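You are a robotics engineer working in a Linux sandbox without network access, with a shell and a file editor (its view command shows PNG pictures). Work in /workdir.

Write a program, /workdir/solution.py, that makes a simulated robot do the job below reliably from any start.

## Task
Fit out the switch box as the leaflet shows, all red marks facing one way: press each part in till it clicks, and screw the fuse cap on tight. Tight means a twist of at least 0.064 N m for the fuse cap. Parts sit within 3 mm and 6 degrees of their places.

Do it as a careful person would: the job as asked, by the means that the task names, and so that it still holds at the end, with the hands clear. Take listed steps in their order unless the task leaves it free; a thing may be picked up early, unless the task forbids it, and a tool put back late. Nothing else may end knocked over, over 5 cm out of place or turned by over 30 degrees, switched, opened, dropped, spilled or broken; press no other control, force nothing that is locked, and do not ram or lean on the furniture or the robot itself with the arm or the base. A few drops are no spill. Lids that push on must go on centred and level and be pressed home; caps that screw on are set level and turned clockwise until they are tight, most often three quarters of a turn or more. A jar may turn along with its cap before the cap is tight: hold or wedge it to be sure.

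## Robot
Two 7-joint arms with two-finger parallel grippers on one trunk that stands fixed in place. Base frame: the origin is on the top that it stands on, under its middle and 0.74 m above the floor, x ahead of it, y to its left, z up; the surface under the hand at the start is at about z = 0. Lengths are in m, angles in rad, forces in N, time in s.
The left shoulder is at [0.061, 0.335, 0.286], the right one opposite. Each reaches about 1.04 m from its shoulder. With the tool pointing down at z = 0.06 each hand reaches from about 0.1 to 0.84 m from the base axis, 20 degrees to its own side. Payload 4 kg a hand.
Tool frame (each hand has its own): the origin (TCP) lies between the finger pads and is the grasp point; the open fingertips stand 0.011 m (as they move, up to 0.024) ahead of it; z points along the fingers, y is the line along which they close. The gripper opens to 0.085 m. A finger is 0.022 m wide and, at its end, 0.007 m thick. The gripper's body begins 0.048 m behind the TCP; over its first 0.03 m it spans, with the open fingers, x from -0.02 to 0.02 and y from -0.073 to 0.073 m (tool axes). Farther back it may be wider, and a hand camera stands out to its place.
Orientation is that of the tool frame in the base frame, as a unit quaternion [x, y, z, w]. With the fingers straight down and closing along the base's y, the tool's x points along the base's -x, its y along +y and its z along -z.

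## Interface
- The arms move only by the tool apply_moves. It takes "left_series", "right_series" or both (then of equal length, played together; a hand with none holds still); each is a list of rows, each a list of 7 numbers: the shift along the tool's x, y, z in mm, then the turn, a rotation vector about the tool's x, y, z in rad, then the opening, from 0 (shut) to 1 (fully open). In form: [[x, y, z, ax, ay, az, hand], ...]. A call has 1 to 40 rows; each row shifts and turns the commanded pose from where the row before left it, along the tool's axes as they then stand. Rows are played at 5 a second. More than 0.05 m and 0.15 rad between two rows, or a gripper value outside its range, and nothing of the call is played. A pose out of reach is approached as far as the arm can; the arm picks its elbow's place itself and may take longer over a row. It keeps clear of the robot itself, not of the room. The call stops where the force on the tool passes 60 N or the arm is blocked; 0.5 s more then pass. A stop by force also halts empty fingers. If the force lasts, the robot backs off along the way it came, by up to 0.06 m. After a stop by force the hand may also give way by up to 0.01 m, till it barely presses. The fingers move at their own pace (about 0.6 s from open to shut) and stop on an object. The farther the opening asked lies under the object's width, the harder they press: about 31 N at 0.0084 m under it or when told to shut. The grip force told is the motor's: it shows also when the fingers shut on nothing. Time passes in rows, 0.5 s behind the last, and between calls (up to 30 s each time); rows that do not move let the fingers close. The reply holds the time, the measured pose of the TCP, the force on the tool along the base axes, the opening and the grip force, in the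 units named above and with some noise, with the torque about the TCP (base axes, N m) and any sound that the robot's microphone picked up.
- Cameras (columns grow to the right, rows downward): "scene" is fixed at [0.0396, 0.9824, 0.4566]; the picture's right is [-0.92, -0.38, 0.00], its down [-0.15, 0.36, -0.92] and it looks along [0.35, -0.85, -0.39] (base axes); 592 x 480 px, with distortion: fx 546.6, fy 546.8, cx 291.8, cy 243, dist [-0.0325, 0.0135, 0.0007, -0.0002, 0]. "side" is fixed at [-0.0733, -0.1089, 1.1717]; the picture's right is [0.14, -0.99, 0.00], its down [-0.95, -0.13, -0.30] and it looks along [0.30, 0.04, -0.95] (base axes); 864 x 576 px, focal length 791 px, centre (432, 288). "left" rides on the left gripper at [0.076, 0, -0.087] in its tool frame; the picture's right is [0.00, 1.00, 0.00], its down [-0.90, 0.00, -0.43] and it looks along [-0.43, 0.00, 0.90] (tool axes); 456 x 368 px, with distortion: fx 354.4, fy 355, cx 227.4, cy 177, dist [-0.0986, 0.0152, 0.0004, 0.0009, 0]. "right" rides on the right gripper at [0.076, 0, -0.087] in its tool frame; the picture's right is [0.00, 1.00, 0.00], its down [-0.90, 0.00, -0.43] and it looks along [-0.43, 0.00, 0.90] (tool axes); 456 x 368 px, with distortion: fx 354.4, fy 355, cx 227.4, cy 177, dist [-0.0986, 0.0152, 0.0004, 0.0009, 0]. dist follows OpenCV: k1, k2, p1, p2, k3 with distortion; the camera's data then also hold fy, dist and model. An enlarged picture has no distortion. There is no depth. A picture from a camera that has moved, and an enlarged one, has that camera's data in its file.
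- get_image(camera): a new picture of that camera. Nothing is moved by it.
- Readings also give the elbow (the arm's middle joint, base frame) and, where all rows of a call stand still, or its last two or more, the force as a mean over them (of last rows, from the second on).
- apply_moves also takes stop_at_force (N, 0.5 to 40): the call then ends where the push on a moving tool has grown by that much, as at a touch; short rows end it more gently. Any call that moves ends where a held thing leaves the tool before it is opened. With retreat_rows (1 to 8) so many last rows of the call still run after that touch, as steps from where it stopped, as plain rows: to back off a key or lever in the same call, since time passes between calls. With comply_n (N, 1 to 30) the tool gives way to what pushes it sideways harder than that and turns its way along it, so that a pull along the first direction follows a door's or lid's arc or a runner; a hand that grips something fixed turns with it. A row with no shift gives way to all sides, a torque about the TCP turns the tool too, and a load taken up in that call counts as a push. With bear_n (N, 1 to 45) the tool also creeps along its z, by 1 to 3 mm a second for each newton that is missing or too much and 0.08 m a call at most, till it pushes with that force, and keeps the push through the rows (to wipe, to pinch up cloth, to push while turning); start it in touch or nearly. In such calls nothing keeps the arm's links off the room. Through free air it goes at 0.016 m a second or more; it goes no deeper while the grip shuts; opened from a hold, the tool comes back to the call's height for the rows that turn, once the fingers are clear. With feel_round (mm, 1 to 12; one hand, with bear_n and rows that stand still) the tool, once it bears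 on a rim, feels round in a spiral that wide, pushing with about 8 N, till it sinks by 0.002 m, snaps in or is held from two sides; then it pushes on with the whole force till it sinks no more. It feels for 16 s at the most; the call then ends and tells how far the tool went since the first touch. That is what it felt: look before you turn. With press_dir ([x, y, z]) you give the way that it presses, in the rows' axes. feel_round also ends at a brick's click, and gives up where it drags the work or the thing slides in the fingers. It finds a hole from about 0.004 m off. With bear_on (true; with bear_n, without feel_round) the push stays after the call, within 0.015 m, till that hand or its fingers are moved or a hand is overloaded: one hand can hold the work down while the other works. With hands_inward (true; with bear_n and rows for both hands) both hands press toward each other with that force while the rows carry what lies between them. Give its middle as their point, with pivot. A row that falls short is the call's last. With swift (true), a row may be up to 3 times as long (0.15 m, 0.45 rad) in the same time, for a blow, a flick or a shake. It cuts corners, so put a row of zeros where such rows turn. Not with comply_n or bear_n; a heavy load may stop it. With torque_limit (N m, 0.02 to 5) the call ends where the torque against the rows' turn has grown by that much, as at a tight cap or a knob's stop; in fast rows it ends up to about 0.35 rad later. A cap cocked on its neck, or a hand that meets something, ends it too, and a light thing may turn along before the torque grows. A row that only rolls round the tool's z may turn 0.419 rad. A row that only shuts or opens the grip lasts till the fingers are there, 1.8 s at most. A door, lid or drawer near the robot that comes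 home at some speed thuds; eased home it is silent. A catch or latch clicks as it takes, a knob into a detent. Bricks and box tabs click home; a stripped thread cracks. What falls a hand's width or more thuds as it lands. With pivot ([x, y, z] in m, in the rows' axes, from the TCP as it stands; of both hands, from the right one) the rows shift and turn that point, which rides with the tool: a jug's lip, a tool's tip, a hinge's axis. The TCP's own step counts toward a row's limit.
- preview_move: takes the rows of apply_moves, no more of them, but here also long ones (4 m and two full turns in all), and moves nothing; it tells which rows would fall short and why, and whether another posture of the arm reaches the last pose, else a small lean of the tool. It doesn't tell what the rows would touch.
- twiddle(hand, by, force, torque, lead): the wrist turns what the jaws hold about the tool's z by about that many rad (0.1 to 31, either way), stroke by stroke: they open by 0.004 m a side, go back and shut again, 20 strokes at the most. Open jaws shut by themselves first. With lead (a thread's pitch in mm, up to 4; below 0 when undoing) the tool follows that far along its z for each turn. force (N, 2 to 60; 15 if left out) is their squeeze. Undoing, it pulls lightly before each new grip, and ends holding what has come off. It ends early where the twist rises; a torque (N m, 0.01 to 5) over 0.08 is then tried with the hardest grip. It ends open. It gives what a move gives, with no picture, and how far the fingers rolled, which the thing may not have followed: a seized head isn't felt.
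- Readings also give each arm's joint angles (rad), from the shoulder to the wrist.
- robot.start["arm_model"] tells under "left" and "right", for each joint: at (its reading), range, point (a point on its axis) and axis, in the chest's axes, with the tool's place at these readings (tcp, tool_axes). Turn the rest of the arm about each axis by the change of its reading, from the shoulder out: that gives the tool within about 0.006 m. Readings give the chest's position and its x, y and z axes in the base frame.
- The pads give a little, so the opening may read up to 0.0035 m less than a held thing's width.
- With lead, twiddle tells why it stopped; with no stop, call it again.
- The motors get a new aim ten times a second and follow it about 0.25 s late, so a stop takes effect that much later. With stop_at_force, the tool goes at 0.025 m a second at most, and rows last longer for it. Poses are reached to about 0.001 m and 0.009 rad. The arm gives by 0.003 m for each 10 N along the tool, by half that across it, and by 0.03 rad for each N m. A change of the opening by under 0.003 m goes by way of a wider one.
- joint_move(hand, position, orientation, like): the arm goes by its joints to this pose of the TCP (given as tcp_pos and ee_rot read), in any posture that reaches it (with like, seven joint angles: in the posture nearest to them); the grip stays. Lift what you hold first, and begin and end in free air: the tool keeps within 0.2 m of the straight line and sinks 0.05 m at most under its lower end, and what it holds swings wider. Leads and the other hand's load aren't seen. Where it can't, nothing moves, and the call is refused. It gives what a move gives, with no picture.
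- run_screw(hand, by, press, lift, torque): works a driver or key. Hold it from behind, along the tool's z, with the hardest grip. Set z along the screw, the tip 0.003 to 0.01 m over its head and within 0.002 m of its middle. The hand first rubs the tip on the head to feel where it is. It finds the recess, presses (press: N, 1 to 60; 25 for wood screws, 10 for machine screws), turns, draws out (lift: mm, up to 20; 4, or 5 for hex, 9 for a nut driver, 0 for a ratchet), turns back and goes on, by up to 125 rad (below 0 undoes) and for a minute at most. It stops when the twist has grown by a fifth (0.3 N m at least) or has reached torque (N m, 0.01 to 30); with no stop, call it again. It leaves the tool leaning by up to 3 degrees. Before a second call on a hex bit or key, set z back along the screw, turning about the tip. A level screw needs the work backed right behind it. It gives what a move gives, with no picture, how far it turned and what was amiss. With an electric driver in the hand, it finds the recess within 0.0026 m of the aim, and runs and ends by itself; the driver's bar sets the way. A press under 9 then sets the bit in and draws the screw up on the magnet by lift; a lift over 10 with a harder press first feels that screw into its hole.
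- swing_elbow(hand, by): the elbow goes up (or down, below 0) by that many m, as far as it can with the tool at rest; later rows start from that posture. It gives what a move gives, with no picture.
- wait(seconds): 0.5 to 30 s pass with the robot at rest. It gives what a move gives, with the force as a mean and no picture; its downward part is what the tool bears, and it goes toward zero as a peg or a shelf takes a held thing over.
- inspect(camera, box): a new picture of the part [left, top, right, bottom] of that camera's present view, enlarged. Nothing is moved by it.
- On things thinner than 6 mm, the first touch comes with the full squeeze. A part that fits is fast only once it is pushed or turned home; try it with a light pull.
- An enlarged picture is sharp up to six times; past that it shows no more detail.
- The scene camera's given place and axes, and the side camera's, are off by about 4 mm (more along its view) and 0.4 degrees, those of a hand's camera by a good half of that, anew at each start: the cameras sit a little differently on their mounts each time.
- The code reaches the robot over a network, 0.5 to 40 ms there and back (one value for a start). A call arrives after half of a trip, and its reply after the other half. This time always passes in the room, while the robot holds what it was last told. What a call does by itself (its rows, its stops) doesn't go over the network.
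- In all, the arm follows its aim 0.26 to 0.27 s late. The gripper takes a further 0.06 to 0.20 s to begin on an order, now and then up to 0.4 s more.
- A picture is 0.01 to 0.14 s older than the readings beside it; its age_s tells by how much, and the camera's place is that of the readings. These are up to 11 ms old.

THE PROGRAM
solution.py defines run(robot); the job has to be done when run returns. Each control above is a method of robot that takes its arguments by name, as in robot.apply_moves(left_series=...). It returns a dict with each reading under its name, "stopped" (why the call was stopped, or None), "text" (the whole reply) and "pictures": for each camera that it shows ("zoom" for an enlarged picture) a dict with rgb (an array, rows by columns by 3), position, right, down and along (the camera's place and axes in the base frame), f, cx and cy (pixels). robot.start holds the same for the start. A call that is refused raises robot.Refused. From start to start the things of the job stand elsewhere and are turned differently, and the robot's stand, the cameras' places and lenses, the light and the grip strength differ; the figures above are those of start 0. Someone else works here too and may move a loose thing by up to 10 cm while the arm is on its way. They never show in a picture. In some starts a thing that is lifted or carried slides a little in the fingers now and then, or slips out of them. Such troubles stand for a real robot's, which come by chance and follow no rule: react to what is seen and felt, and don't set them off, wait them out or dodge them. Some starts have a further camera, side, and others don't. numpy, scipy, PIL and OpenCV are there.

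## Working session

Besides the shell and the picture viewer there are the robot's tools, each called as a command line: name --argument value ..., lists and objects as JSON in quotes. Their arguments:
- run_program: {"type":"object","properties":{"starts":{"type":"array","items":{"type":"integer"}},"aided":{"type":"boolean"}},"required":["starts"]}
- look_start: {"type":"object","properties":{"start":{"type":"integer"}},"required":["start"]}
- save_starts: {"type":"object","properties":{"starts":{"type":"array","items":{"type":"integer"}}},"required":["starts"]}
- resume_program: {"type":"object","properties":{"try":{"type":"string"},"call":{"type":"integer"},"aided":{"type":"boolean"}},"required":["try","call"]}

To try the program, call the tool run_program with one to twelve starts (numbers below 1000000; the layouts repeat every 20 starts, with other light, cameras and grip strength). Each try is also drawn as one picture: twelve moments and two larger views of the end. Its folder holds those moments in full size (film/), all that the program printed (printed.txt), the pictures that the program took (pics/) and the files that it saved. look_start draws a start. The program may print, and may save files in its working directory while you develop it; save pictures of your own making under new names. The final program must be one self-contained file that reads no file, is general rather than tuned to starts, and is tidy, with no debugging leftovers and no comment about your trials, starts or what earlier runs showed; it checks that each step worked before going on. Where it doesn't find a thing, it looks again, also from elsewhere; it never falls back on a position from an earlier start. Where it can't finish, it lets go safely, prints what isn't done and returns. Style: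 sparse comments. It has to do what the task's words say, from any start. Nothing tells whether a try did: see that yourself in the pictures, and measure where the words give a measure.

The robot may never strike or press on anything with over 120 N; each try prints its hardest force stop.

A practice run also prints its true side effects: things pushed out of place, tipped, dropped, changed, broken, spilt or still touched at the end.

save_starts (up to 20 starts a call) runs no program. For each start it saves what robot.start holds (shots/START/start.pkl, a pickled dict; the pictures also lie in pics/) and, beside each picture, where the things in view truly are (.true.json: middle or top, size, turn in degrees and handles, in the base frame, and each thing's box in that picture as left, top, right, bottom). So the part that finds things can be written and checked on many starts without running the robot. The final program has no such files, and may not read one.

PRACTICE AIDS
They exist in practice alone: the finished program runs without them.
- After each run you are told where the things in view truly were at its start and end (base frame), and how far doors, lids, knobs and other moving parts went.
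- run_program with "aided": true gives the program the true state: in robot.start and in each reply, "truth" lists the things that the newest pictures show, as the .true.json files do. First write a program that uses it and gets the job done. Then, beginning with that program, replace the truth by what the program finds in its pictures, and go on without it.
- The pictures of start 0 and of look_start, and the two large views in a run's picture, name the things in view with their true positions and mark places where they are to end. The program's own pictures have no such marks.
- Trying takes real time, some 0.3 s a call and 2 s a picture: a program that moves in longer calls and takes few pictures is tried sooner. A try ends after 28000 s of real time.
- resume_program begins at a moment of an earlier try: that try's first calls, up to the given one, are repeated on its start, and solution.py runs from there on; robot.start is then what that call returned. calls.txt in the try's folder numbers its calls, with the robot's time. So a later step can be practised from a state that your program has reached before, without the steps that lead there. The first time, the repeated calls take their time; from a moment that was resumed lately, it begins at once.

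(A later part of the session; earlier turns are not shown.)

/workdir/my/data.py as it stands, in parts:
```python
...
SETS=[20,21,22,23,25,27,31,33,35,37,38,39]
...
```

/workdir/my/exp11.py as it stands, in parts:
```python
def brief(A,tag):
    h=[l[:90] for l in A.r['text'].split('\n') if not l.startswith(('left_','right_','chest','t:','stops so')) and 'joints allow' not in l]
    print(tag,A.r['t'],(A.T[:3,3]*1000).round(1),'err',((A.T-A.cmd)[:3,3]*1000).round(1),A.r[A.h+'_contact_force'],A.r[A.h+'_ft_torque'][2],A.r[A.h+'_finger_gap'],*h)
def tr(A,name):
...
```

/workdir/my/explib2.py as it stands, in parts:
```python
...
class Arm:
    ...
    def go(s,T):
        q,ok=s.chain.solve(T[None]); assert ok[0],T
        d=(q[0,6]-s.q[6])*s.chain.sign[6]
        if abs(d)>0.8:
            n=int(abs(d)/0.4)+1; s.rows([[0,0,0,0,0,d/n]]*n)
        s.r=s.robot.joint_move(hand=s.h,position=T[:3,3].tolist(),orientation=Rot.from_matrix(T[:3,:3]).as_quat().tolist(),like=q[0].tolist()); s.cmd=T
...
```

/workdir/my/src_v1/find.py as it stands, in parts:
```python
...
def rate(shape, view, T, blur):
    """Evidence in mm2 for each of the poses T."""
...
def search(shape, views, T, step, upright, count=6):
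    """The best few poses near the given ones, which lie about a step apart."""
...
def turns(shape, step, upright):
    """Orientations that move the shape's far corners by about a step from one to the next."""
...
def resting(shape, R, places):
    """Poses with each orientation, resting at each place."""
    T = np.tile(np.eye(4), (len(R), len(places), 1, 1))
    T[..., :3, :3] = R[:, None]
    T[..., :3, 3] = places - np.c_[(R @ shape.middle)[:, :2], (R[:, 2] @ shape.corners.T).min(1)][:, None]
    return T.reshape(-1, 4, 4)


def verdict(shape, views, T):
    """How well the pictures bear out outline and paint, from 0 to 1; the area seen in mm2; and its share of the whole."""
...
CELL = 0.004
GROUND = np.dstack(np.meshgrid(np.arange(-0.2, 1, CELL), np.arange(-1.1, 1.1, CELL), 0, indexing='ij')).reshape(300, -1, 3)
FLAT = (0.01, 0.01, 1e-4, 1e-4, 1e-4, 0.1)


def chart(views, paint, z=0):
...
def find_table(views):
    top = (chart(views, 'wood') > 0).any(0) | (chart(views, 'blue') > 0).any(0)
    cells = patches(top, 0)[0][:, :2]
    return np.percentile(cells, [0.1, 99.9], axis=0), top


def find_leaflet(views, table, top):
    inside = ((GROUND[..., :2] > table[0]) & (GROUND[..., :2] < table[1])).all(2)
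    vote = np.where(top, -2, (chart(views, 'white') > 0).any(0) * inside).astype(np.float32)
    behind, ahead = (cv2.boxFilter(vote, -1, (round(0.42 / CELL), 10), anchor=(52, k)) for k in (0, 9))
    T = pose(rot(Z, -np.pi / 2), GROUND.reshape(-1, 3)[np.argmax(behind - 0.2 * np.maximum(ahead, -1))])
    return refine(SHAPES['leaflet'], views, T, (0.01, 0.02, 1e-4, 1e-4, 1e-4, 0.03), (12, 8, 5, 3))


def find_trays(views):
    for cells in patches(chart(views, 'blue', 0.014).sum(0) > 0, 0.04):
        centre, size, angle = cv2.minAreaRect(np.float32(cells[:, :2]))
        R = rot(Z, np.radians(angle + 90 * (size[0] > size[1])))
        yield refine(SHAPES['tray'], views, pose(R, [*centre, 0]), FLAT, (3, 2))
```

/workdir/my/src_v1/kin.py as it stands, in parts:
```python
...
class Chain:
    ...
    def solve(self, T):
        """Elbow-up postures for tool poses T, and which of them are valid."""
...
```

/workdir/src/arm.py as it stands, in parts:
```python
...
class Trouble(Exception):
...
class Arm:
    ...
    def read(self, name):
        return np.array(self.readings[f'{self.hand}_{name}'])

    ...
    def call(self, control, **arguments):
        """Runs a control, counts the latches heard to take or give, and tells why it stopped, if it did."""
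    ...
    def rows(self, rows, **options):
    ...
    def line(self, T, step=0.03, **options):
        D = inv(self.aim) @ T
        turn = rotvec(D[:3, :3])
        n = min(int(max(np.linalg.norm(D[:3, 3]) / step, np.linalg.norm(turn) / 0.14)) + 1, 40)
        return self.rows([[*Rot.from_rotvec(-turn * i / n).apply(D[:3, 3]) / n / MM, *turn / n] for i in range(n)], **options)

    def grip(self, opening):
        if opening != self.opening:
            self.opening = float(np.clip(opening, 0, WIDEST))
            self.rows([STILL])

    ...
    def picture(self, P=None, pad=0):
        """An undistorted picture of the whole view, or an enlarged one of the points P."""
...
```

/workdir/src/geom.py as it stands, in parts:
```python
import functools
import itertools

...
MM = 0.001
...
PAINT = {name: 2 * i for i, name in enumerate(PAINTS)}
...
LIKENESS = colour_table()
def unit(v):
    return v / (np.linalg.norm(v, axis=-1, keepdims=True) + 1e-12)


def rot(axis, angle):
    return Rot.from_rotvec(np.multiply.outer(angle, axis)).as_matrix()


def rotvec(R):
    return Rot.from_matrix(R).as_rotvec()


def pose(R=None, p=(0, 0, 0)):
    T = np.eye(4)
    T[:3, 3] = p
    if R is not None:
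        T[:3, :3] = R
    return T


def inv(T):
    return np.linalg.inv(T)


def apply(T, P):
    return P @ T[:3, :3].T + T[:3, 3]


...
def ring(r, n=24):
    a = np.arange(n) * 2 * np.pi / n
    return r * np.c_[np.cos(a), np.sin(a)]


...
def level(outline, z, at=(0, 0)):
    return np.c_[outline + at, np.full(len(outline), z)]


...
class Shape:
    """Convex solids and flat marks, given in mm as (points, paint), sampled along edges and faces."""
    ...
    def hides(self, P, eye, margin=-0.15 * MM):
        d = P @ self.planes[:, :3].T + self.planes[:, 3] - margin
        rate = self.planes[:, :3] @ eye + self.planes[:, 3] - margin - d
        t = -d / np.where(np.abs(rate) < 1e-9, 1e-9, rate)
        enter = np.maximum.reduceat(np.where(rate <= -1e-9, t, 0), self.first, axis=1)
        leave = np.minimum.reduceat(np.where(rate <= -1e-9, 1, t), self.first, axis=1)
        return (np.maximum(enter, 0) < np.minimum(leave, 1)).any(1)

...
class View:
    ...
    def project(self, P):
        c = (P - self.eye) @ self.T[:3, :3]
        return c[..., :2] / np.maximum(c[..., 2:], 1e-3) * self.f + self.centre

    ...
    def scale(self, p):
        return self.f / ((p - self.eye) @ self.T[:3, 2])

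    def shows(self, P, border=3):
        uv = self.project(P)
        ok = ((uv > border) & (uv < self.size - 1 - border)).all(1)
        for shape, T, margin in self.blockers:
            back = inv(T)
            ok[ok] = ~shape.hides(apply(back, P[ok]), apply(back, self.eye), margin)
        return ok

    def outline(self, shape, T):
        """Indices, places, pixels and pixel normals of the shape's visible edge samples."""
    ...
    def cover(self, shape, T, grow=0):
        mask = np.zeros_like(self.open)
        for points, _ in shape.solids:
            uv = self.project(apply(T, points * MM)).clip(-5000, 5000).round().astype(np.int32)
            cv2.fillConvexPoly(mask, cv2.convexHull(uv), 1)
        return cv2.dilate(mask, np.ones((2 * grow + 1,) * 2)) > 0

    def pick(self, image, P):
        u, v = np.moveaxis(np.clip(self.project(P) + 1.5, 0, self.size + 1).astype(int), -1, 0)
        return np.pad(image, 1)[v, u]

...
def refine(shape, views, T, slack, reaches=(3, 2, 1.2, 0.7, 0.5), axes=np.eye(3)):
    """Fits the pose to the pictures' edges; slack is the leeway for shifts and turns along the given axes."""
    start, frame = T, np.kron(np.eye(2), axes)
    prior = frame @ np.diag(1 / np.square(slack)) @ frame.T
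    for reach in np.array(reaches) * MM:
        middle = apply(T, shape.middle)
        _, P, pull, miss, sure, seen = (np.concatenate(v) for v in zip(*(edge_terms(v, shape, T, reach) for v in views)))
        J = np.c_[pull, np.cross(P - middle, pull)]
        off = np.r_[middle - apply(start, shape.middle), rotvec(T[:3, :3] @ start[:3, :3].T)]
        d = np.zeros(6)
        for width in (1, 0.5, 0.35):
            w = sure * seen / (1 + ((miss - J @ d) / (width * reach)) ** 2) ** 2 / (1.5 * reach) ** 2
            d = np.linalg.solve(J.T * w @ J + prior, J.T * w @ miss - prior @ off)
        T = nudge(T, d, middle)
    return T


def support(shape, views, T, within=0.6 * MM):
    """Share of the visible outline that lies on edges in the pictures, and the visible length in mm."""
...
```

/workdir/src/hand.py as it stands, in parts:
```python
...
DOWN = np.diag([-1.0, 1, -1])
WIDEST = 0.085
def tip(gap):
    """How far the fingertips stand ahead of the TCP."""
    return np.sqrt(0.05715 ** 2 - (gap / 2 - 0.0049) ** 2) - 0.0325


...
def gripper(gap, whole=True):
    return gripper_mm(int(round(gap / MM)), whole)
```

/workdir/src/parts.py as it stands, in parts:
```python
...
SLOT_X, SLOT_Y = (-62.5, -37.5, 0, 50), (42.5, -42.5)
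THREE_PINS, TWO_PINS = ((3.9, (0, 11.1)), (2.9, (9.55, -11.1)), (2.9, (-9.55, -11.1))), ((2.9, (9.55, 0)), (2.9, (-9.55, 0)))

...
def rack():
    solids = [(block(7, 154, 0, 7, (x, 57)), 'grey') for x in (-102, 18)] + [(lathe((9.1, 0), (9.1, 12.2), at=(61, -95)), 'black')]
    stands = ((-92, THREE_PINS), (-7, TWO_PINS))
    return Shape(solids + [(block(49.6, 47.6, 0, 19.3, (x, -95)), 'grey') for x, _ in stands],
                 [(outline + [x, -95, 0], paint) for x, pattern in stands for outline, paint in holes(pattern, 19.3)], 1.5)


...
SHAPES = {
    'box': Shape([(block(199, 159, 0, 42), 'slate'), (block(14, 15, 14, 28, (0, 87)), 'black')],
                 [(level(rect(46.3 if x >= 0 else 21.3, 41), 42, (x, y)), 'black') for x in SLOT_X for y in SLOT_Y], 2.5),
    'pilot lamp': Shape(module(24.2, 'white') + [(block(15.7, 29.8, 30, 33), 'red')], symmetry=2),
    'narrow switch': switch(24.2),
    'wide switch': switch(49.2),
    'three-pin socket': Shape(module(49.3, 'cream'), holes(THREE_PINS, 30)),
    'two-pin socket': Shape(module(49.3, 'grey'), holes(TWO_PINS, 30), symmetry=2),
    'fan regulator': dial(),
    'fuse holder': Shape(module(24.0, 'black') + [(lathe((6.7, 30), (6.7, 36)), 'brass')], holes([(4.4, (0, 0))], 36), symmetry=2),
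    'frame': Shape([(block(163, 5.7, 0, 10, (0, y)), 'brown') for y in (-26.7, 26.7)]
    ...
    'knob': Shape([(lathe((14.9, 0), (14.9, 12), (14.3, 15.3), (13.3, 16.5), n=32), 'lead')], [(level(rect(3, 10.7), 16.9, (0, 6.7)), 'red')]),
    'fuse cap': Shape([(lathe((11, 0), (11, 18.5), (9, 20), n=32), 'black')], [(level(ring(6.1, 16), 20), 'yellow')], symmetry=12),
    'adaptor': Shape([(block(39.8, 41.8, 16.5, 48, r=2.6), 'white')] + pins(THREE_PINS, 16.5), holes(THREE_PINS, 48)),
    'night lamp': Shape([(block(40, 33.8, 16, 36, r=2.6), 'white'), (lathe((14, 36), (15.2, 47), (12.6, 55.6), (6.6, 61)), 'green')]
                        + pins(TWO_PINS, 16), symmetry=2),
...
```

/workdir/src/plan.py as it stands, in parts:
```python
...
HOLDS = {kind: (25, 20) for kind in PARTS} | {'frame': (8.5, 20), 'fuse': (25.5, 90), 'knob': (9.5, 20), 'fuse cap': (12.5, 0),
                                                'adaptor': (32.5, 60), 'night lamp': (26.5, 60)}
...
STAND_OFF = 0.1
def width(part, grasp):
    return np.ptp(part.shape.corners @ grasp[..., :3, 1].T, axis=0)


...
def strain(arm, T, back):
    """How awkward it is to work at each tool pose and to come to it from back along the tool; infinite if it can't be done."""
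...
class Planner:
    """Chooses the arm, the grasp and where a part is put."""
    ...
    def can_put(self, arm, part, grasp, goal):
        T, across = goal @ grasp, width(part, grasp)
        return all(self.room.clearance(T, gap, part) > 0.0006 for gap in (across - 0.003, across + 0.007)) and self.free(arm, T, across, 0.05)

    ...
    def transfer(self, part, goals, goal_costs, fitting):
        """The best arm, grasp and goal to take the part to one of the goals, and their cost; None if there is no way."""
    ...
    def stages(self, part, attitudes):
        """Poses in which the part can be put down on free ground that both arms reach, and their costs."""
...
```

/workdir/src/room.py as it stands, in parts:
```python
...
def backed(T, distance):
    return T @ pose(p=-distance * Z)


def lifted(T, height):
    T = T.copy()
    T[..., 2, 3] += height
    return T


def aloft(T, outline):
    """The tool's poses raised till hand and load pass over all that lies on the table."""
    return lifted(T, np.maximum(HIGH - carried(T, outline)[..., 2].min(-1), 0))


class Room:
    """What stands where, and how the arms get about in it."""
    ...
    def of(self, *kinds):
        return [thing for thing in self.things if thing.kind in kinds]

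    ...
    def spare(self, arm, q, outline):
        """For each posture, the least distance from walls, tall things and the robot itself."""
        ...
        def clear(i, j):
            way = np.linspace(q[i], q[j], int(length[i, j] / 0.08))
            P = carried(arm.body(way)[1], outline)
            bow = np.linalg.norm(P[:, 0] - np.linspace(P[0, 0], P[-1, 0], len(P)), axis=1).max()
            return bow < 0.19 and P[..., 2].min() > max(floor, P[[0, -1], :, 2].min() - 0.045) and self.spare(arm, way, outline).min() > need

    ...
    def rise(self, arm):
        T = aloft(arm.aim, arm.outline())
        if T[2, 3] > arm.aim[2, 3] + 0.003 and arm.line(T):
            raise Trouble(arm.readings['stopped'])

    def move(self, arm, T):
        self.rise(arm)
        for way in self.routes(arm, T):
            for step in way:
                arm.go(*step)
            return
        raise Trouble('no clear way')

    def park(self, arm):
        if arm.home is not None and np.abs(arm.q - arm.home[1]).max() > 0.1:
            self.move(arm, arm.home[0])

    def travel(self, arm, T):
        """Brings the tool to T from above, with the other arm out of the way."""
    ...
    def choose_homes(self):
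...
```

```bash
cd /workdir && cat > src/see.py <<'E'
from hand import *

PARTS = {'pilot lamp': 1, 'narrow switch': 2, 'three-pin socket': 1, 'fan regulator': 1, 'fuse holder': 1, 'two-pin socket': 1,
         'wide switch': 1, 'frame': 2, 'fuse': 1, 'knob': 1, 'fuse cap': 1, 'adaptor': 1, 'night lamp': 1}
FREE = (0.004, 0.004, 0.004, 0.15, 0.15, 0.15)
LEVEL = (0.004, 0.004, 0.003, 1e-4, 1e-4, 0.1)
FINE = (2, 1.2, 0.7, 0.5)


class Thing:
    def __init__(self, kind, T, fit=1.0):
        self.kind, self.shape, self.T, self.fit = kind, SHAPES[kind], T, fit
        self.worth, self.views, self.failed = 0, [], []

    @property
    def middle(self):
        return apply(self.T, self.shape.middle)

    @property
    def corners(self):
        return apply(self.T, self.shape.corners)

    @property
    def upright(self):
        return self.T[2, 2] > 0.996

    @property
    def sure(self):
        return self.fit > (0.66 if len(self.views) > 1 else 0.8 if self.upright else 1)

    def failures(self, arm, G):
        """How often a grasp like each of G has gone wrong with this arm."""
        return sum((np.abs(self.T @ G - T)[:, :3, :3].max((1, 2)) < 0.3) * 1.0 for by, T in self.failed if by is arm)


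def judged(kind, T, views, slack, axes=np.eye(3)):
    """The thing of this kind that fits the pictures best near pose T."""
    T = refine(SHAPES[kind], views, T, slack, FINE, axes)
    fit, area, share = verdict(SHAPES[kind], views, T)
    thing = Thing(kind, T, fit * min(1, 0.4 + 0.7 * share))
    thing.worth, thing.views = (fit - 0.55) * area, views
    return thing


def bare(view):
    wood, blue, brown = (LIKENESS[view.colour, PAINT[p]] for p in ('wood', 'blue', 'brown'))
    seam = np.minimum(*(cv2.dilate(m, np.ones((5, 5))) for m in (wood, blue))) > 0.5
    return seam | (wood + blue > 0.3) & (brown < 0.7)


def unclaimed(view, things):
    free = view.open > 0
    for thing in things:
        if thing.kind != 'tray':
            margin = 0.012 if thing.kind == 'leaflet' else 0.003
            claimed = view.cover(thing.shape, thing.T, 1 + int(margin * view.f / view.eye[2]))
            if thing.kind == 'rack':
                claimed &= LIKENESS[:, [PAINT[p] for p in ('cream', 'red', 'green', 'yellow', 'brown')]].max(1)[view.colour] < 0.95
            free &= ~claimed
    return free


def blobs(view, things, table, framing):
    """Pixels of each patch that no known thing explains: frame-coloured ones, or all others."""
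    size = int(np.clip(0.003 * view.f / view.eye[2], 2, 9))
    odd = ~bare(view) & unclaimed(view, things) & ((LIKENESS[view.colour, PAINT['brown']] > 0.7) == framing)
    odd = cv2.morphologyEx(np.uint8(odd), cv2.MORPH_OPEN, np.ones((size, size)))
    _, label = cv2.connectedComponents(cv2.dilate(odd, np.ones((size * (12 if framing else 1),) * 2)))
    label *= odd
    for k in 1 + np.argsort(-np.bincount(label.ravel())[1:]):
        uv = np.argwhere(label == k)[:, ::-1].astype(float)
        P = view.ground(uv, 0.02)
        inside = ((P[:, :2] > table[0] + 0.01) & (P[:, :2] < table[1] - 0.01)).all(1)
        if inside.sum() / view.scale(P.mean(0)) ** 2 > (300 if framing else 50) * MM ** 2 and inside.mean() > 0.5:
            yield P[inside]


def guesses(views, P, kinds, upright):
    """Likely kinds and poses of what shows at the points P in the first view."""
    found = []
    for kind in kinds:
        shape, step = SHAPES[kind], 0.003 if kind == 'fuse' else 0.005
        places = views[0].ground(views[0].project(P), 0.004 + shape.middle[2]) * (X + Y) + 0.002 * Z
        if kind == 'frame':
            places = (places[::len(P) // 100 + 1, None] + np.r_[level(ring(0.027, 16), 0), level(ring(0.027, 16), 0.009)]).reshape(-1, 3)
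        places = np.unique((places / [step, step, MM]).round(), axis=0) * [step, step, MM]
        standing = upright or kind == 'frame'
        T, score = search(shape, views, resting(shape, turns(shape, step, standing), places), step, standing)
        found += [(s / shape.radius, kind, guess) for s, guess in zip(score, T)]
    return [guess[1:] for guess in sorted(found, key=lambda guess: -guess[0])[:10]]


def identify(views, P, kinds, earlier=None):
    """The thing that best explains what shows at the points P, standing if it can be."""
    found = []
    for upright, slack in ((True, LEVEL), (False, FREE)):
        things = [judged(kind, T, views, slack) for kind, T in guesses(views, P, kinds, upright)]
        if earlier and earlier.upright == upright:
            things.append(judged(earlier.kind, earlier.T, views, slack))
            things[-1].worth += 0.03 * abs(things[-1].worth)
        best = max(things, key=lambda thing: thing.worth)
        if best.shape.symmetry == 1:
            things += [judged(best.kind, best.T @ pose(rot(Z, k * np.pi / 2)), views, slack) for k in (1, 2, 3)]
        found.append(max(things, key=lambda thing: thing.worth))
        if found[0].fit > 0.8:
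            break
    return found[-1] if found[-1].fit > found[0].fit + 0.03 else found[0]


def striped(T, view):
    """The knob's pose turned to where its red stripe points."""
    face = np.c_[np.mgrid[-13:13:0.2, -13:13:0.2].reshape(2, -1).T * MM, np.full(130 ** 2, 0.0169)]
    red = face[LIKENESS[view.pick(view.colour, apply(T, face)), PAINT['red']] > 0.5, :2]
    if len(red) < 300:
        return T
    axis = np.linalg.eigh(np.cov(red.T))[1][:, 1]
    x, y = axis * np.sign(axis @ red.mean(0))
    return T @ pose(rot(Z, np.arctan2(-x, y)))


def twins(shape, T, fine=False):
    """The poses in which the shape looks as at T."""
    n = 360 if fine and shape.symmetry > 2 else shape.symmetry
    return np.array([T @ pose(R) for R in rot(Z, np.arange(n) * 2 * np.pi / n)])
E
cat > src/scout.py <<'E'
from plan import *

LOOKS = 40
HELD = (0.001, 0.0002, 0.001, 0.003, 0.02, 0.003)


def around(p, radius):
    return p + np.concatenate([level(ring(r, 12), 0) for r in np.arange(0, radius, 0.004)])


class Scout:
    """Finds things with the hand cameras and keeps track of them."""

    def __init__(self, room):
        self.room, self.wanted = room, dict(PARTS)
        self.doubt()

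    def doubt(self, spot=None):
        """Forgets which ground was seen bare, so that it is looked over anew, first round the spot."""
        self.clear, self.odd, self.interest = np.zeros((3, *GROUND.shape[:2]), np.float32) + np.float32([0, 0, 1])[:, None, None]
        if spot is not None:
            self.odd += np.exp(-np.linalg.norm(GROUND - spot * (X + Y), axis=2) / 0.08)

    def look(self, arm, P=None, pad=0, at=None):
        """A picture in which all known things but the one looked at count as being in the way."""
        view = arm.picture(P, pad)
        others = [thing for thing in self.room.things + [arm.held] if thing and thing is not at and thing.fit > 0.6]
        view.blockers = [(gripper(arm.gap, False), arm.T, 0.001)] + [(thing.shape, thing.T, -0.0005) for thing in others]
        for shape, T, _ in view.blockers[:1] + [(t.shape, t.T, 0) for t in others if t.kind in ('trunk', 'arm base') or t is arm.held]:
            view.open[view.cover(shape, T, int(view.f / 100))] = 0
        return view

    def visit(self, spot, distance, arms=None, eyes=()):
        """Brings a camera to where it sees the spot well, from another side than the given eyes."""
        room, found = self.room, []
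        R = np.array([rot(Z, turn) @ rot(Y, lean) @ DOWN for turn in np.arange(24) * np.pi / 12 for lean in (0, 0.25, -0.25)])
        for arm in arms or room.arms:
            for far in (1, 1.25, 1.6):
                T = np.array([pose(r, spot - r @ (arm.camera[:3, 3] + arm.camera[:3, 2] * distance * far)) for r in R])
                T = aloft(T, arm.outline())
                q, valid = arm.chain.solve(T)
                eye = (T @ arm.camera)[:, :3, 3]
                cost = 0.3 * np.abs(q - arm.q).max(1) + 4 * np.arccos(-T[:, 2, 2].clip(-1, 1)) + 3 * (far - 1) + 1.5 * (arm is not room.active)
                cost += sum(3 * np.maximum(unit((eye - spot)[:, :2]) @ unit((other - spot)[:2]), 0) for other in eyes)
                found += [(cost[i], arm, T[i], q[i], eye[i]) for i in np.flatnonzero(valid)]
        target = spot + level(ring(0.03, 6), 0.01)
        for i, (cost, arm, T, q, eye) in enumerate(found):
            hidden = sum(t.shape.hides(apply(inv(t.T), target), apply(inv(t.T), eye)).mean() for t in room.of('leaflet', 'trunk', 'arm base'))
            found[i] = cost + 8 * hidden, arm, T, q
        for _, arm, T, q in sorted(found, key=lambda option: option[0]):
            if room.spare(arm, q[None], arm.outline())[0] > 0.02:
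                room.travel(arm, T)
                return arm
        raise Trouble('no place to look from')

    def survey(self):
        """Looks all round with both hands and finds the table, the leaflet, the box and the trays."""
        room, views = self.room, {}
        for arm in room.arms:
            arm.line(lifted(arm.T, 0.36 - arm.T[2, 3]))
        for arm, y in zip(room.arms, (0.28, -0.25)):
            T = np.array([pose(R @ DOWN, (0.3, y, 0.36)) for R in rot(Z, np.arange(5) * np.pi / 2.5)])
            q, valid = arm.chain.solve(T)
            views[arm] = []
            for i in np.argsort(-q[:, 6] * arm.q[6]):
                if valid[i]:
                    room.move(arm, T[i])
                    views[arm].append(self.look(arm))
        every = sum(views.values(), [])
        room.table, top = find_table(every)
        room.things.append(Thing('leaflet', find_leaflet(every, room.table, top)))
        room.box = Thing('box', find_box(SHAPES['box'], every, GROUND[::5, ::5][self.inside()[::5, ::5]]))
        room.things.append(room.box)
        room.choose_homes()
        for arm in room.arms[::-1]:
            self.calibrate(arm)
            for view in views[arm]:
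                view.T = view.given @ arm.mount
        room.things += [Thing('tray', T) for T in find_trays(every)]
        if room.of('tray'):
            T = np.array([tray.T @ pose(R, 0.004 * Z) for tray in room.of('tray') for R in rot(Z, np.arange(4) * np.pi / 2)])
            rack = refine(SHAPES['rack'], every, search(SHAPES['rack'], every, T, 0.006, True, 2)[0][0], FLAT)
            room.things += [Thing('rack', rack), Thing('fuse', rack @ pose(p=FUSE_STAND * MM), 0.55)]
        for view in every:
            self.note(view)

    def calibrate(self, arm):
        """Measures how the arm's camera sits on its mount, by the box seen from all sides."""
        box = self.room.box
        for _ in range(4):
            views = []
            for distance in (0.42, 0.3, 0.42, 0.3):
                self.visit(box.middle, distance, [arm], [view.eye for view in views])
                views.append(self.look(arm, box.corners, 0.015, box))
            starts = [refine(box.shape, views, box.T @ pose(R), FLAT, (8, 5, 3)) for R in rot(Z, np.array([0, np.pi]))]
            T, mount = calibrate(box.shape, views, max(starts, key=lambda T: support(box.shape, views, T, 0.003)), FLAT)
            if min(support(box.shape, [view], T)[0] for view in views) > BOX_SEEN:
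                box.T, arm.mount = T, mount
                return
            self.find_box(arm)
        raise Trouble('the box was not made out')

    def find_box(self, arm):
        box, eyes = self.room.box, []
        for _ in range(3):
            self.visit(box.middle, 0.42, [arm], eyes)
            view = self.look(arm, at=box)
            eyes.append(view.eye)
            T = find_box(box.shape, [view], GROUND[::3, ::3][np.linalg.norm(GROUND[::3, ::3] - box.middle, axis=2) < 0.2])
            if support(box.shape, [view], T, 0.002)[0] > BOX_SEEN:
                box.T = T
                return
        raise Trouble('the box was not found')

    def track_box(self, arm, part=None):
        """Measures where the box stands now; finds it anew, from higher up, if it has been moved."""
        box = self.room.box
        view = self.look(arm, at=box)
        T = refine(box.shape, [view], box.T, (0.003, 0.003, 1e-4, 1e-4, 1e-4, 0.01))
        there = support(box.shape, [view], T)[0] > BOX_SEEN
        if there:
            box.T = T
        else:
            self.find_box(arm)
        return there

    def track_held(self, arm):
        """Measures how the part sits in the fingers, in which it may have slid."""
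        part, axes = arm.held, arm.T[:3, :3]
        view = self.look(arm, part.corners, 0.01, part)
        slides = np.array([arm.T @ pose(p=tip(arm.gap) * Z) @ pose(rot(Y, turn), (x, 0, z)) @ pose(p=-tip(arm.gap) * Z) @ inv(arm.grasp)
                           for x in np.arange(-8, 9, 2) * MM for z in np.arange(-4, 13, 2) * MM for turn in np.arange(-6, 7) * 0.08])
        stayed = judged(part.kind, part.T, [view], HELD, axes)
        slid = max((judged(part.kind, T, [view], np.multiply(HELD, [3, 1, 3, 1, 5, 1]), axes)
                    for T in slides[np.argsort(-rate(part.shape, view, slides, 0.002))[:8]]), key=lambda thing: thing.fit)
        seen = slid if slid.fit > stayed.fit + 0.06 else stayed
        part.T = striped(seen.T, view) if part.kind == 'knob' else seen.T
        arm.grasp = inv(part.T) @ arm.T

    def inside(self):
        return ((GROUND[..., :2] > self.room.table[0] + 0.01) & (GROUND[..., :2] < self.room.table[1] - 0.01)).all(2)

    def note(self, view):
        """Marks the ground that shows bare or odd, and drops parts that prove not to be there."""
        room, ground = self.room, bare(view) & (view.open > 0)
        self.clear[view.pick(ground, GROUND)] = 1
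        for part in room.of(*PARTS):
            if part.kind not in ('frame', 'fuse') and view.pick(ground, apply(part.T, part.shape.spot)).mean() > 0.75:
                room.things.remove(part)
        for framing in (True, False):
            for P in blobs(view, room.things, room.table, framing):
                self.odd[tuple(((P - GROUND[0, 0]) / CELL).round().astype(int).T[:2])] = 1

    def add(self, part):
        """Takes a part into the room, set level on what it stands on if it stands."""
        if part.kind in ('fuse', 'frame') and part.T[2, 2] < 0:
            part.T = part.T @ pose(rot(X, np.pi), 2 * part.shape.middle[2] * Z)
        view, foot = part.views[-1], apply(part.T, part.shape.cloud[part.shape.cloud[:, 2] < MM]) * (X + Y)
        for z in (0.054, 0.042, 0.011, 0.004, 0) if part.upright else ():
            under = [t.shape.distance(apply(inv(t.T), foot + (z - MM) * Z)).min() for t in self.room.of('tray', 'rack', 'box')]
            if abs(z - part.T[2, 3]) < 0.005 and (z == 0 or min(under) < 0):
                R = rot(Z, np.arctan2(part.T[1, 0], part.T[0, 0]))
                middle = view.ground(view.project(part.middle), z + part.shape.middle[2])
                part.T = refine(part.shape, [view], pose(R, middle - R @ part.shape.middle), FLAT, FINE[1:])
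                break
        if part.kind == 'knob':
            part.T = striped(part.T, view)
        self.room.things.append(part)

    def kinds(self, framing):
        return [kind for kind, count in self.wanted.items() if count and (kind == 'frame') == framing]

    def scan(self, arm):
        """Identifies whatever is new in the camera's view."""
        room, view = self.room, self.look(arm)
        self.note(view)
        whole = cv2.erode(np.uint8(~view.cover(*view.blockers[0][:2], int(view.f / 100))), np.ones((9, 9)), borderValue=0)
        for framing in (True, False):
            for P in blobs(view, room.things, room.table, framing) if self.kinds(framing) else ():
                if not framing and not view.pick(whole, P).all():
                    continue
                close, area = view if framing else self.look(arm, P, 0.03), view.scale(P.mean(0)) ** -2
                for _ in range(3):
                    part = identify([close], P, self.kinds(framing))
                    if part.fit < 0.4:
                        break
                    self.add(part)
                    close, covered = close.without(part.shape, part.T), close.cover(part.shape, part.T, int(close.f / 150))
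                    P = P[~close.pick(covered, P)]
                    if part.fit < 0.7 or len(P) * area < (300 if framing else 100) * MM ** 2:
                        break

    def examine(self, arm, part):
        """Looks closely at a part and puts what is really there in its place, if anything is."""
        view, kinds = self.look(arm, part.corners, 0.02, part), self.kinds(part.kind == 'frame')
        self.room.things.remove(part)
        P = apply(part.T, part.shape.spot) if part.kind == 'frame' else around(part.middle, 0.015)
        seen = identify([view], P, kinds, part)
        if not seen.sure and part.views:
            both = identify(part.views[-2:] + [view], P, kinds, part)
            if both.fit > seen.fit - 0.1 and verdict(both.shape, [view], both.T)[0] > 0.5:
                seen = both
        if seen.fit < 0.52:
            self.doubt(part.middle) if part.sure else None
            return None
        seen.failed = part.failed
        self.add(seen)
        if seen.kind == part.kind:
            seen.T = min(twins(seen.shape, seen.T, True), key=lambda T: np.abs(T - part.T).sum())
        return seen

    def seek(self, counts):
        """Looks about till so many parts of each kind are known for sure; tells whether they are."""
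        room = self.room
        for _ in range(LOOKS):
            missing = [kind for kind, count in counts.items() if sum(part.sure for part in room.of(kind)) < count]
            if not missing:
                return True
            unknown = self.inside() & (self.clear == 0)
            for thing in room.things:
                if thing.kind not in ('tray', 'rack'):
                    cells = ((thing.corners * (X + Y) - GROUND[0, 0]) / CELL)[:, 1::-1].round().astype(np.int32)
                    unknown &= cv2.dilate(cv2.fillConvexPoly(np.zeros(unknown.shape, np.uint8), cv2.convexHull(cells), 1), np.ones((7, 7))) == 0
            unknown = cv2.morphologyEx(np.uint8(unknown), cv2.MORPH_OPEN, np.ones((2, 2))) * self.interest
            odd, unseen = (cv2.GaussianBlur(m, (0, 0), 10) * 200 * np.pi for m in (unknown * self.odd, unknown))
            unsure = [part for part in room.of(*PARTS) if not part.sure and len(part.views) < 3]
            if unsure and odd.max() < 8:
                part = max(unsure, key=lambda part: part.fit + (part.kind in missing))
                self.examine(self.visit(part.middle, 0.25, eyes=[view.eye for view in part.views]), part)
            elif unseen.max() > 8:
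                spot = GROUND.reshape(-1, 3)[np.argmax(odd if odd.max() >= 8 else unseen)]
                self.interest *= 1 - 0.9 * np.exp(-(np.linalg.norm(GROUND - spot, axis=2) / 0.1) ** 4).astype(np.float32)
                self.scan(self.visit(spot, 0.34))
            else:
                room.things = [thing for thing in room.things if thing.kind not in PARTS or thing.sure]
                self.doubt()
        return False
E
python3 - <<'E'
s=open('/workdir/src/find.py').read()
s+='''

def find_box(shape, views, places):
    T = search(shape, views, resting(shape, turns(shape, 0.02, True), places), 0.02, True)[0][0]
    T = [refine(shape, views, T @ pose(R), FLAT, (5, 3, 2, 1)) for R in rot(Z, np.array([0, np.pi]))]
    return max(T, key=lambda T: verdict(shape, views, T)[0])
'''
s=s.replace("FLAT = (0.01, 0.01, 1e-4, 1e-4, 1e-4, 0.1)\n","FLAT = (0.01, 0.01, 1e-4, 1e-4, 1e-4, 0.1)\nBOX_SEEN = 0.45\n")
open('/workdir/src/find.py','w').write(s)
s=open('/workdir/src/parts.py').read()
s=s.replace("THREE_PINS, TWO_PINS =","FUSE_STAND = np.array([61, -95, 0])\nTHREE_PINS, TWO_PINS =").replace("at=(61, -95))","at=FUSE_STAND[:2])")
open('/workdir/src/parts.py','w').write(s)
s=open('/workdir/src/geom.py').read()
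s=s.replace("import functools\n","import copy\nimport functools\n")
s=s.replace('''    def pick(self, image, P):''','''    def without(self, shape, T):
        view = copy.copy(self)
        view.open, view.blockers, view.maps = self.open * ~self.cover(shape, T, int(self.f / 150)), self.blockers + [(shape, T, 0)], []
        return view

    def pick(self, image, P):''')
s=s.replace('''            back = inv(T)
            ok[ok] = ~shape.hides(apply(back, P[ok]), apply(back, self.eye), margin)
''','''            middle = apply(T, shape.middle)
            near = ok & (np.linalg.norm(np.cross(rays, middle - self.eye), axis=1) < shape.radius + margin)
            if near.any():
                ok[near] = ~shape.hides(apply(inv(T), P[near]), apply(inv(T), self.eye), margin)
''').replace('''        uv = self.project(P)
        ok = ((uv > border)''','''        uv, rays = self.project(P), unit(P - self.eye)
        ok = ((uv > border)''')
open('/workdir/src/geom.py','w').write(s)
E
cat > src/job.py <<'E'
from scout import *

# The leaflet's steps: kind, place of its foot in the box's frame, and height of the foot where it first touches (mm).
BACK_ROW = ('pilot lamp', 'narrow switch', 'three-pin socket', 'fan regulator')
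FRONT_ROW = ('fuse holder', 'narrow switch', 'two-pin socket', 'wide switch')
STEPS = [(kind, (x, y, 24), 42) for y, row in zip(SLOT_Y, (BACK_ROW, FRONT_ROW)) for x, kind in zip(SLOT_X, row)]
STEPS += [('frame', (0, y, 42), 54) for y in SLOT_Y]
STEPS += [('fuse', (SLOT_X[0], SLOT_Y[1], 36), 60), ('knob', (SLOT_X[3], SLOT_Y[0], 54), 65), ('fuse cap', (SLOT_X[0], SLOT_Y[1], 58), 68),
          ('adaptor', (SLOT_X[2], SLOT_Y[0], 38.5), 54), ('night lamp', (SLOT_X[2], SLOT_Y[1], 38), 54)]
# Opening of the fingers, and height above the foot, at which the fingertips press a part home (mm).
PRESS = {kind: (37, 30) for kind in PARTS} | {'frame': (50, 10), 'fuse': (0, 31.7), 'knob': (0, 16.5), 'adaptor': (10, 48), 'night lamp': (0, 61)}
SILENT = ('fuse', 'fuse cap')
STIFFNESS = np.array([6700, 6700, 3300])
CAP_TWIST = 0.12
ATTEMPTS = 10


class Job:
    def __init__(self, robot):
        self.room = Room(robot)
        self.scout, self.planner = Scout(self.room), Planner(self.room)
        self.fitted = []

    def goals(self, kind, seat):
        """Poses in which the part may be let go at its seat, and their costs. The fuse may fall the last bit."""
        goals = twins(SHAPES[kind], self.room.box.T @ pose(p=seat))
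        if kind == 'fuse':
            return np.r_[lifted(goals, 0.005), lifted(goals, 0.011)], np.repeat([0, 0.5], len(goals))
        return goals, np.zeros(len(goals))

    def holding(self, arm):
        return arm.gap > max(width(arm.held, arm.grasp) - 0.0055, 0.0012)

    def pick(self, arm, part, grasp):
        """Takes the part up, unless a closer look shows that it is not as thought."""
        room, planned = self.room, part.T @ grasp
        part.failed.append((arm, planned))
        room.rise(arm)
        arm.grip(WIDEST)
        room.travel(arm, backed(planned, STAND_OFF))
        seen = self.scout.examine(arm, part)
        self.scout.scan(arm)
        if seen not in room.things or not seen.sure or seen.kind != part.kind or np.abs(seen.T - part.T)[:3].max(0) @ [1, 0, 1, 15] > 0.25:
            part.failed.pop()
            return False
        T, across = seen.T @ grasp, width(seen, grasp)
        opening, space = self.planner.opening(seen, grasp)
        if space < 0:
            return False
        arm.grip(opening)
        arm.go(backed(T, 0.045))
        if arm.line(T, 0.005, stop_at_force=5) or np.linalg.norm(arm.T[:3, 3] - T[:3, 3]) > 0.003:
            arm.line(backed(T, 0.06))
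            raise Trouble(f'the fingers did not get round the {part.kind}')
        arm.grip(across - 0.01)
        off = inv(arm.T) @ T
        arm.held, arm.grasp = seen, grasp @ inv(pose(rot(Y, rotvec(off[:3, :3])[1]), off[:3, 3] * (X + Z)))
        room.things.remove(seen)
        if arm.gap > across + 0.002 or not self.holding(arm):
            self.let_go(arm, opening)
            self.scout.doubt(seen.middle)
            raise Trouble(f'the {part.kind} was not in the grip')
        room.rise(arm)
        return True

    def let_go(self, arm, opening=None):
        opening, arm.held = opening or width(arm.held, arm.grasp) + 0.007, None
        arm.grip(opening)
        arm.line(backed(arm.aim, 0.05), 0.015)
        self.room.rise(arm)

    def put_down(self, arm, goal):
        part = arm.held
        self.room.travel(arm, lifted(goal, 0.05) @ arm.grasp)
        arm.go(lifted(goal, 0.012) @ arm.grasp)
        arm.line(lifted(goal, -0.004) @ arm.grasp, 0.001, stop_at_force=2.5)
        part.views = []
        self.room.things.append(part)
        self.let_go(arm, width(part, arm.grasp) + 0.016)

    def recover(self):
        """Frees both hands, putting down what they hold."""
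        for arm in self.room.arms:
            if arm.held and not self.holding(arm):
                self.scout.doubt(arm.held.middle)
                arm.held = None
            self.room.rise(arm)
            for attitude in (np.eye(3), arm.held.T[:3, :3]) if arm.held else ():
                goal = self.planner.goal(arm, *self.planner.stages(arm.held, attitude[None]))
                if goal is not None:
                    self.put_down(arm, goal)
                    break

    def fetch(self, kind, seat):
        """Takes up a part so that it can be fitted, and gives the arm; or else brings it a step nearer to that."""
        planner = self.planner
        self.scout.seek({kind: 1})
        if not self.room.of(kind):
            raise Trouble(f'no {kind} was found')
        part = max(self.room.of(kind), key=lambda part: part.fit + part.sure - 0.1 * len(part.failed))
        plan = planner.transfer(part, *self.goals(kind, seat), True)
        if plan and plan[3] < 3:
            return plan[0] if self.pick(plan[0], part, plan[1]) else None
        sides = rot(np.array([X, -X, Y, -Y]), np.pi / 2)
        staging = planner.transfer(part, *planner.stages(part, np.eye(3)[None]), False)
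        if plan and (not staging or plan[3] < staging[3] + 1.5):
            return plan[0] if self.pick(plan[0], part, plan[1]) else None
        staging = staging or planner.transfer(part, *planner.stages(part, sides), False)
        if not staging:
            self.room.things.remove(part)
            self.scout.doubt(part.middle)
            raise Trouble(f'no way to grip the {kind}')
        arm, grasp, goal, _ = staging
        if self.pick(arm, part, grasp):
            self.put_down(arm, goal)
        return None

    def line_up(self, arm, seat, entry):
        """Brings the held part to just over its seat, going by the newest pictures; gives its goal."""
        room, scout = self.room, self.scout
        for _ in range(5):
            goal = self.planner.goal(arm, *self.goals(arm.held.kind, seat))
            if goal is None:
                raise Trouble(f'the {arm.held.kind} cannot be fitted as it is held')
            place = inv(room.box.T) @ goal
            room.travel(arm, aloft(goal @ arm.grasp, arm.outline()))
            for height in (0.006, 0.003):
                scout.track_held(arm)
                if not scout.track_box(arm) or not self.planner.can_put(arm, arm.held, arm.grasp, room.box.T @ place):
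                    break
                goal = room.box.T @ place
                arm.go(lifted(goal, entry + height - goal[2, 3]) @ arm.grasp)
            else:
                return goal
        raise Trouble(f'the {arm.held.kind} could not be lined up')

    def push_in(self, arm, goal, entry):
        """Lowers the held part and presses it home; tells whether it got there."""
        part, down = arm.held, (-arm.T[2, :3]).tolist()
        stopped = arm.line(goal @ arm.grasp, 0.0013, stop_at_force=5)
        force = 5 if part.kind in SILENT else 18
        if stopped and part.T[2, 3] > entry - 0.003 and self.holding(arm):
            arm.rows([STILL] * 5, bear_n=max(force, 8), feel_round=3, press_dir=down)
        if part.kind != 'fuse' and part.T[2, 3] < entry - 0.003:
            arm.rows([STILL] * 6, bear_n=force, press_dir=down)
        return self.holding(arm) and -0.004 < part.T[2, 3] - goal[2, 3] < 0.0025

    def ease(self, arm, push):
        """Takes the side load off the held part and bears on it lightly, so that letting go doesn't unlatch it."""
        arm.rows([STILL] * 3)
        load = (arm.read('contact_force') - push * Z) @ arm.T[:3, :3]
        arm.rows([[*np.clip(load / STIFFNESS / MM, -2, 2), 0, 0, 0], STILL])

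    def screw(self, arm):
        """Turns the cap on till it is tight."""
        cap = arm.held
        axis = apply(inv(arm.grasp), HOLDS[cap.kind][0] * MM * Z)
        free_turn = arm.chain.range[6, 1] - 0.15 - arm.q[6] * arm.chain.sign[6]
        if free_turn > 0.2:
            arm.rows([[0, 0, 0, 0, 0, 0.2]] * min(int(free_turn / 0.2), 20), bear_n=4, pivot=axis.tolist(), torque_limit=0.15)
        centred = pose(arm.T[:3, :3], apply(arm.T, axis * (X + Y)))
        arm.held = None
        arm.grip(width(cap, arm.grasp) + 0.008)
        arm.go(centred)
        for _ in range(4):
            stopped = arm.call('twiddle', hand=arm.hand, by=6.3, force=15, torque=CAP_TWIST, lead=2)
            arm.aim, arm.opening = arm.T, arm.gap
            if stopped:
                break
        arm.line(backed(arm.aim, 0.05), 0.015)
        self.room.rise(arm)
        return 'torque' in (stopped or '')

    def press(self, kind, seat):
        """Presses a fitted part home with the fingertips, on its rim or its top."""
        room, (gap, height), turn = self.room, np.multiply(PRESS[kind], MM), 0
        if kind == 'three-pin socket' and 'adaptor' in dict(self.fitted):
            gap, turn = 0.0425, np.pi / 2
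        G = np.array([pose(rot(Z, turn + k * np.pi) @ rot(Y, lean) @ DOWN) @ pose(p=-tip(gap) * Z) for k in (0, 1) for lean in (0, 0.2, -0.2)])
        G = lifted(G, height + 0.011 * np.abs(G[:, 2, 0]))
        costs = [strain(arm, room.box.T @ pose(p=seat) @ G, 0.05) + (arm is not room.active) * 0.1 for arm in room.arms]
        k, i = np.unravel_index(np.argmin(costs), np.shape(costs))
        arm = room.arms[k]
        arm.grip(gap)
        for _ in range(3):
            room.travel(arm, aloft(room.box.T @ pose(p=seat) @ G[i], arm.outline()))
            if self.scout.track_box(arm):
                T = room.box.T @ pose(p=seat) @ G[i]
                arm.go(lifted(T, 0.022))
                arm.line(lifted(T, -0.002), 0.0015, stop_at_force=4)
                arm.rows([STILL] * 5, bear_n=4 if kind == 'fuse' else 15, press_dir=(-T[2, :3]).tolist())
                room.rise(arm)
                return

    def latch(self):
        """Presses parts home, the newest and those near it first, till every one has been heard to click."""
        _, newest = self.fitted[-1]
        for kind, seat in sorted(self.fitted, key=lambda fitted: np.linalg.norm((fitted[1] - newest) * [1, 1, 0.1]))[:5]:
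            if self.room.readings['clicks'] < sum(kind not in SILENT for kind, _ in self.fitted) and kind not in SILENT:
                self.press(kind, seat)

    def seated(self, arm, kind, seat):
        """Checks by eye that the part sits at its seat; if it does, it counts as a piece of the box from now on."""
        room = self.room
        view = self.scout.look(arm, apply(room.box.T @ pose(p=seat), SHAPES[kind].corners), 0.01)
        seen = judged(kind, room.box.T @ pose(p=seat), [view], (0.001, 0.001, 0.002, 0.01, 0.01, 0.02))
        if seen.fit < 0.5:
            return False
        solids, marks = ([(points + seat / MM, paint) for points, paint in pieces] for pieces in (seen.shape.solids, seen.shape.marks))
        room.box.shape = Shape(room.box.shape.solids + solids, room.box.shape.marks + marks, 2)
        return True

    def fit(self, kind, seat, entry):
        arm = self.fetch(kind, seat)
        if not arm:
            return False
        for _ in range(3):
            if self.push_in(arm, self.line_up(arm, seat, entry), entry):
                break
            if not self.holding(arm):
                raise Trouble(f'the {kind} slipped')
            self.room.rise(arm)
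        else:
            raise Trouble(f'the {kind} did not go in')
        if kind == 'fuse cap':
            if not self.screw(arm):
                raise Trouble('the fuse cap did not get tight')
            seat = seat - 0.0035 * Z
        else:
            self.ease(arm, 0 if kind == 'fuse' else 4)
            self.let_go(arm)
        if not self.seated(arm, kind, seat):
            self.scout.doubt(self.room.box.middle)
            raise Trouble(f'the {kind} is not at its seat')
        self.fitted.append((kind, seat))
        self.scout.wanted[kind] -= 1
        return True

    def step(self, kind, seat, entry):
        for _ in range(ATTEMPTS):
            try:
                self.recover()
                if self.fit(kind, seat, entry):
                    break
            except Trouble as trouble:
                print(f'{kind}: {trouble}')
        else:
            raise Trouble(f'the {kind} could not be fitted')
        if kind == 'fuse':
            self.press(kind, seat)
        self.latch()

    def work(self):
        self.scout.survey()
        self.scout.seek(PARTS)
        for kind, seat, entry in STEPS:
            self.step(kind, np.array(seat) * MM, entry * MM)

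    def finish(self):
        self.recover()
        for arm in self.room.arms:
            self.room.park(arm)


def run(robot):
    job = Job(robot)
    for stage in (job.work, job.finish):
        try:
            stage()
        except Trouble as trouble:
            print(f'Stopped: {trouble}.')
    undone = [kind for kind, _, _ in STEPS[len(job.fitted):]]
    print(f'Not done: {", ".join(undone)}.' if undone else 'The switch box is fitted out.')
E
cat > my/t20.py <<'E'
# planner alone, on true poses
import sys,time
from data import *
from job import *
BIG=pickle.load(open('/workdir/my/big.pkl','rb'))
class R: pass
def mkjob(s):
    r=R(); r.start=pickle.load(open(f'/workdir/shots/{s%20}/start.pkl','rb'))
    job=Job(r); room=job.room; room.table,found=BIG[s]
    room.things+=[Thing(k,T) for k,T in found if k!='box']
    for k,T,t in things(s):
        if t['tilt']>0:
            Rm=rot(Z,np.radians(t['yaw']))@rot(Y if k=='narrow switch' else X,np.radians(t['tilt'])); T=pose(Rm,np.array(t['centre'])-Rm@SHAPES[k].middle)
        room.things.append(Thing(k,T))
    if not room.of('fuse'): room.things.append(Thing('fuse',room.of('rack')[0].T@pose(p=FUSE_STAND*MM)))
    room.box=room.of('box')[0]; room.choose_homes(); return job
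if __name__=='__main__':
  for s in map(int,sys.argv[1:]) if sys.argv[1:] else SETS:
    job=mkjob(s); room=job.room; out=[]; t0=time.time()
    for kind,seat,entry in STEPS:
        seat=np.array(seat)*MM
        if not room.of(kind): out.append(f'{kind}: none'); continue
        part=room.of(kind)[0]
        for rep in range(3):
            plan=job.planner.transfer(part,*job.goals(kind,seat),True)
            d=lambda p:f"{p[0].hand[0]} c{p[3]:.1f} lean{np.degrees(np.arccos(-p[1][2,2])):.0f} tilt{np.degrees(np.arccos(min(1,-(part.T@p[1])[2,2]))):.0f}"
            if plan: 
                room.active=plan[0]
                if plan[3]>0.8 or rep: out.append(f'{kind}: '+d(plan))
                break
            st=job.planner.transfer(part,*job.planner.stages(part,np.eye(3)[None]),False)
            if not st: out.append(f'{kind}: NOWAY {part.middle}'); break
            out.append(f'{kind} {part.middle[:2].round(2)} STAGE {d(st)} {st[2][:2,3].round(2)}'); part.T=st[2]; room.active=st[0]
        room.things.remove(part); sh=part.shape
        room.box.shape=Shape(room.box.shape.solids+[(p+seat/MM,c) for p,c in sh.solids],room.box.shape.marks+[(p+seat/MM,c) for p,c in sh.marks],2)
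    print(s%20,round(time.time()-t0),'s homes',[a.home[0][:2,3].round(2).tolist() for a in room.arms],'\n   ','\n    '.join(out),flush=True)
E
cd my; export OMP_NUM_THREADS=1 OPENBLAS_NUM_THREADS=1; timeout 560 python3 t20.py 20 21 22 23 25 27 > a.txt 2>&1 & timeout 560 python3 t20.py 31 33 35 37 38 39 > b.txt 2>&1; wait; cat a.txt b.txt
```

```text
0 9 s homes [[0.27, 0.48], [0.24, -0.52]] 
    pilot lamp: l c0.9 lean8 tilt8
    night lamp [ 0.22 -0.29] STAGE l c2.5 lean45 tilt2 [0.36 0.22]
    night lamp: l c0.0 lean0 tilt0
1 5 s homes [[0.2, 0.55], [0.31, -0.41]] 
    narrow switch: l c2.2 lean16 tilt16
2 7 s homes [[0.24, 0.52], [0.26, -0.5]] 
    narrow switch [0.04 0.24] STAGE r c1.7 lean16 tilt16 [0.14 0.06]
    narrow switch: r c0.1 lean0 tilt0
    narrow switch: r c1.3 lean8 tilt8
    fuse: l c0.9 lean8 tilt8
3 5 s homes [[0.24, 0.52], [0.29, -0.45]] 
    two-pin socket: r c1.6 lean16 tilt16
    fuse cap [ 0.25 -0.48] STAGE r c0.8 lean8 tilt8 [0.24 0.04]
    fuse cap: r c0.0 lean0 tilt0
5 12 s homes [[0.22, 0.53], [0.3, -0.43]] 
    fuse holder: r c1.2 lean8 tilt8
    fuse: l c0.9 lean16 tilt16
    adaptor: NOWAY [ 0.173 -0.382  0.021]
    night lamp [ 0.26 -0.08] STAGE r c3.8 lean60 tilt30 [ 0.18 -0.02]
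    night lamp: r c0.1 lean0 tilt0
7 6 s homes [[0.13, 0.58], [0.32, -0.36]] 
    narrow switch [0.11 0.51] STAGE l c1.8 lean16 tilt16 [0.22 0.06]
    narrow switch: l c0.1 lean0 tilt0
11 7 s homes [[0.3, 0.43], [0.2, -0.55]] 
    narrow switch: r c1.7 lean8 tilt8
    fan regulator: l c1.8 lean16 tilt16
    narrow switch [0.13 0.42] STAGE l c2.8 lean45 tilt45 [0.4  0.18]
    narrow switch: l c0.1 lean0 tilt0
13 6 s homes [[0.22, 0.53], [0.29, -0.45]] 
    narrow switch [0.14 0.43] STAGE l c1.9 lean30 tilt30 [ 0.16 -0.04]
    narrow switch: l c0.2 lean0 tilt0
    two-pin socket: r c1.3 lean8 tilt8
    adaptor: r c1.0 lean8 tilt18
15 7 s homes [[0.29, 0.45], [0.26, -0.5]] 
    narrow switch: NOWAY [0.563 0.238 0.012]
    two-pin socket [0.18 0.41] STAGE l c2.1 lean30 tilt30 [0.36 0.24]
    two-pin socket: l c0.1 lean0 tilt0
    fuse: r c0.8 lean8 tilt8
17 7 s homes [[0.24, 0.52], [0.29, -0.45]] 
    fuse: r c0.8 lean8 tilt8
    knob: r c1.0 lean8 tilt8
    fuse cap: r c0.9 lean0 tilt0
    night lamp: NOWAY [ 0.352 -0.437  0.021]
18 16 s homes [[0.32, 0.33], [0.05, -0.59]] 
    narrow switch [0.21 0.28] STAGE l c3.2 lean45 tilt39 [ 0.42 -0.18]
    narrow switch: l c0.1 lean0 tilt0
    two-pin socket [0.13 0.01] STAGE l c0.3 lean0 tilt0 [ 0.42 -0.18]
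    two-pin socket: l c0.1 lean0 tilt0
    wide switch: l c1.7 lean16 tilt16
    frame: r c1.5 lean8 tilt8
    frame: r c1.2 lean8 tilt8
    fuse: r c2.4 lean30 tilt30
    fuse cap [ 0.2  -0.63] STAGE r c0.2 lean0 tilt0 [ 0.4 -0.2]
    fuse cap: l c0.3 lean0 tilt0
    adaptor: r c1.5 lean8 tilt3
    night lamp: r c1.1 lean16 tilt16
19 5 s homes [[0.24, 0.52], [0.29, -0.45]] 
    narrow switch: r c1.6 lean8 tilt8
    fuse cap: NOWAY [ 0.258 -0.408  0.014]
```

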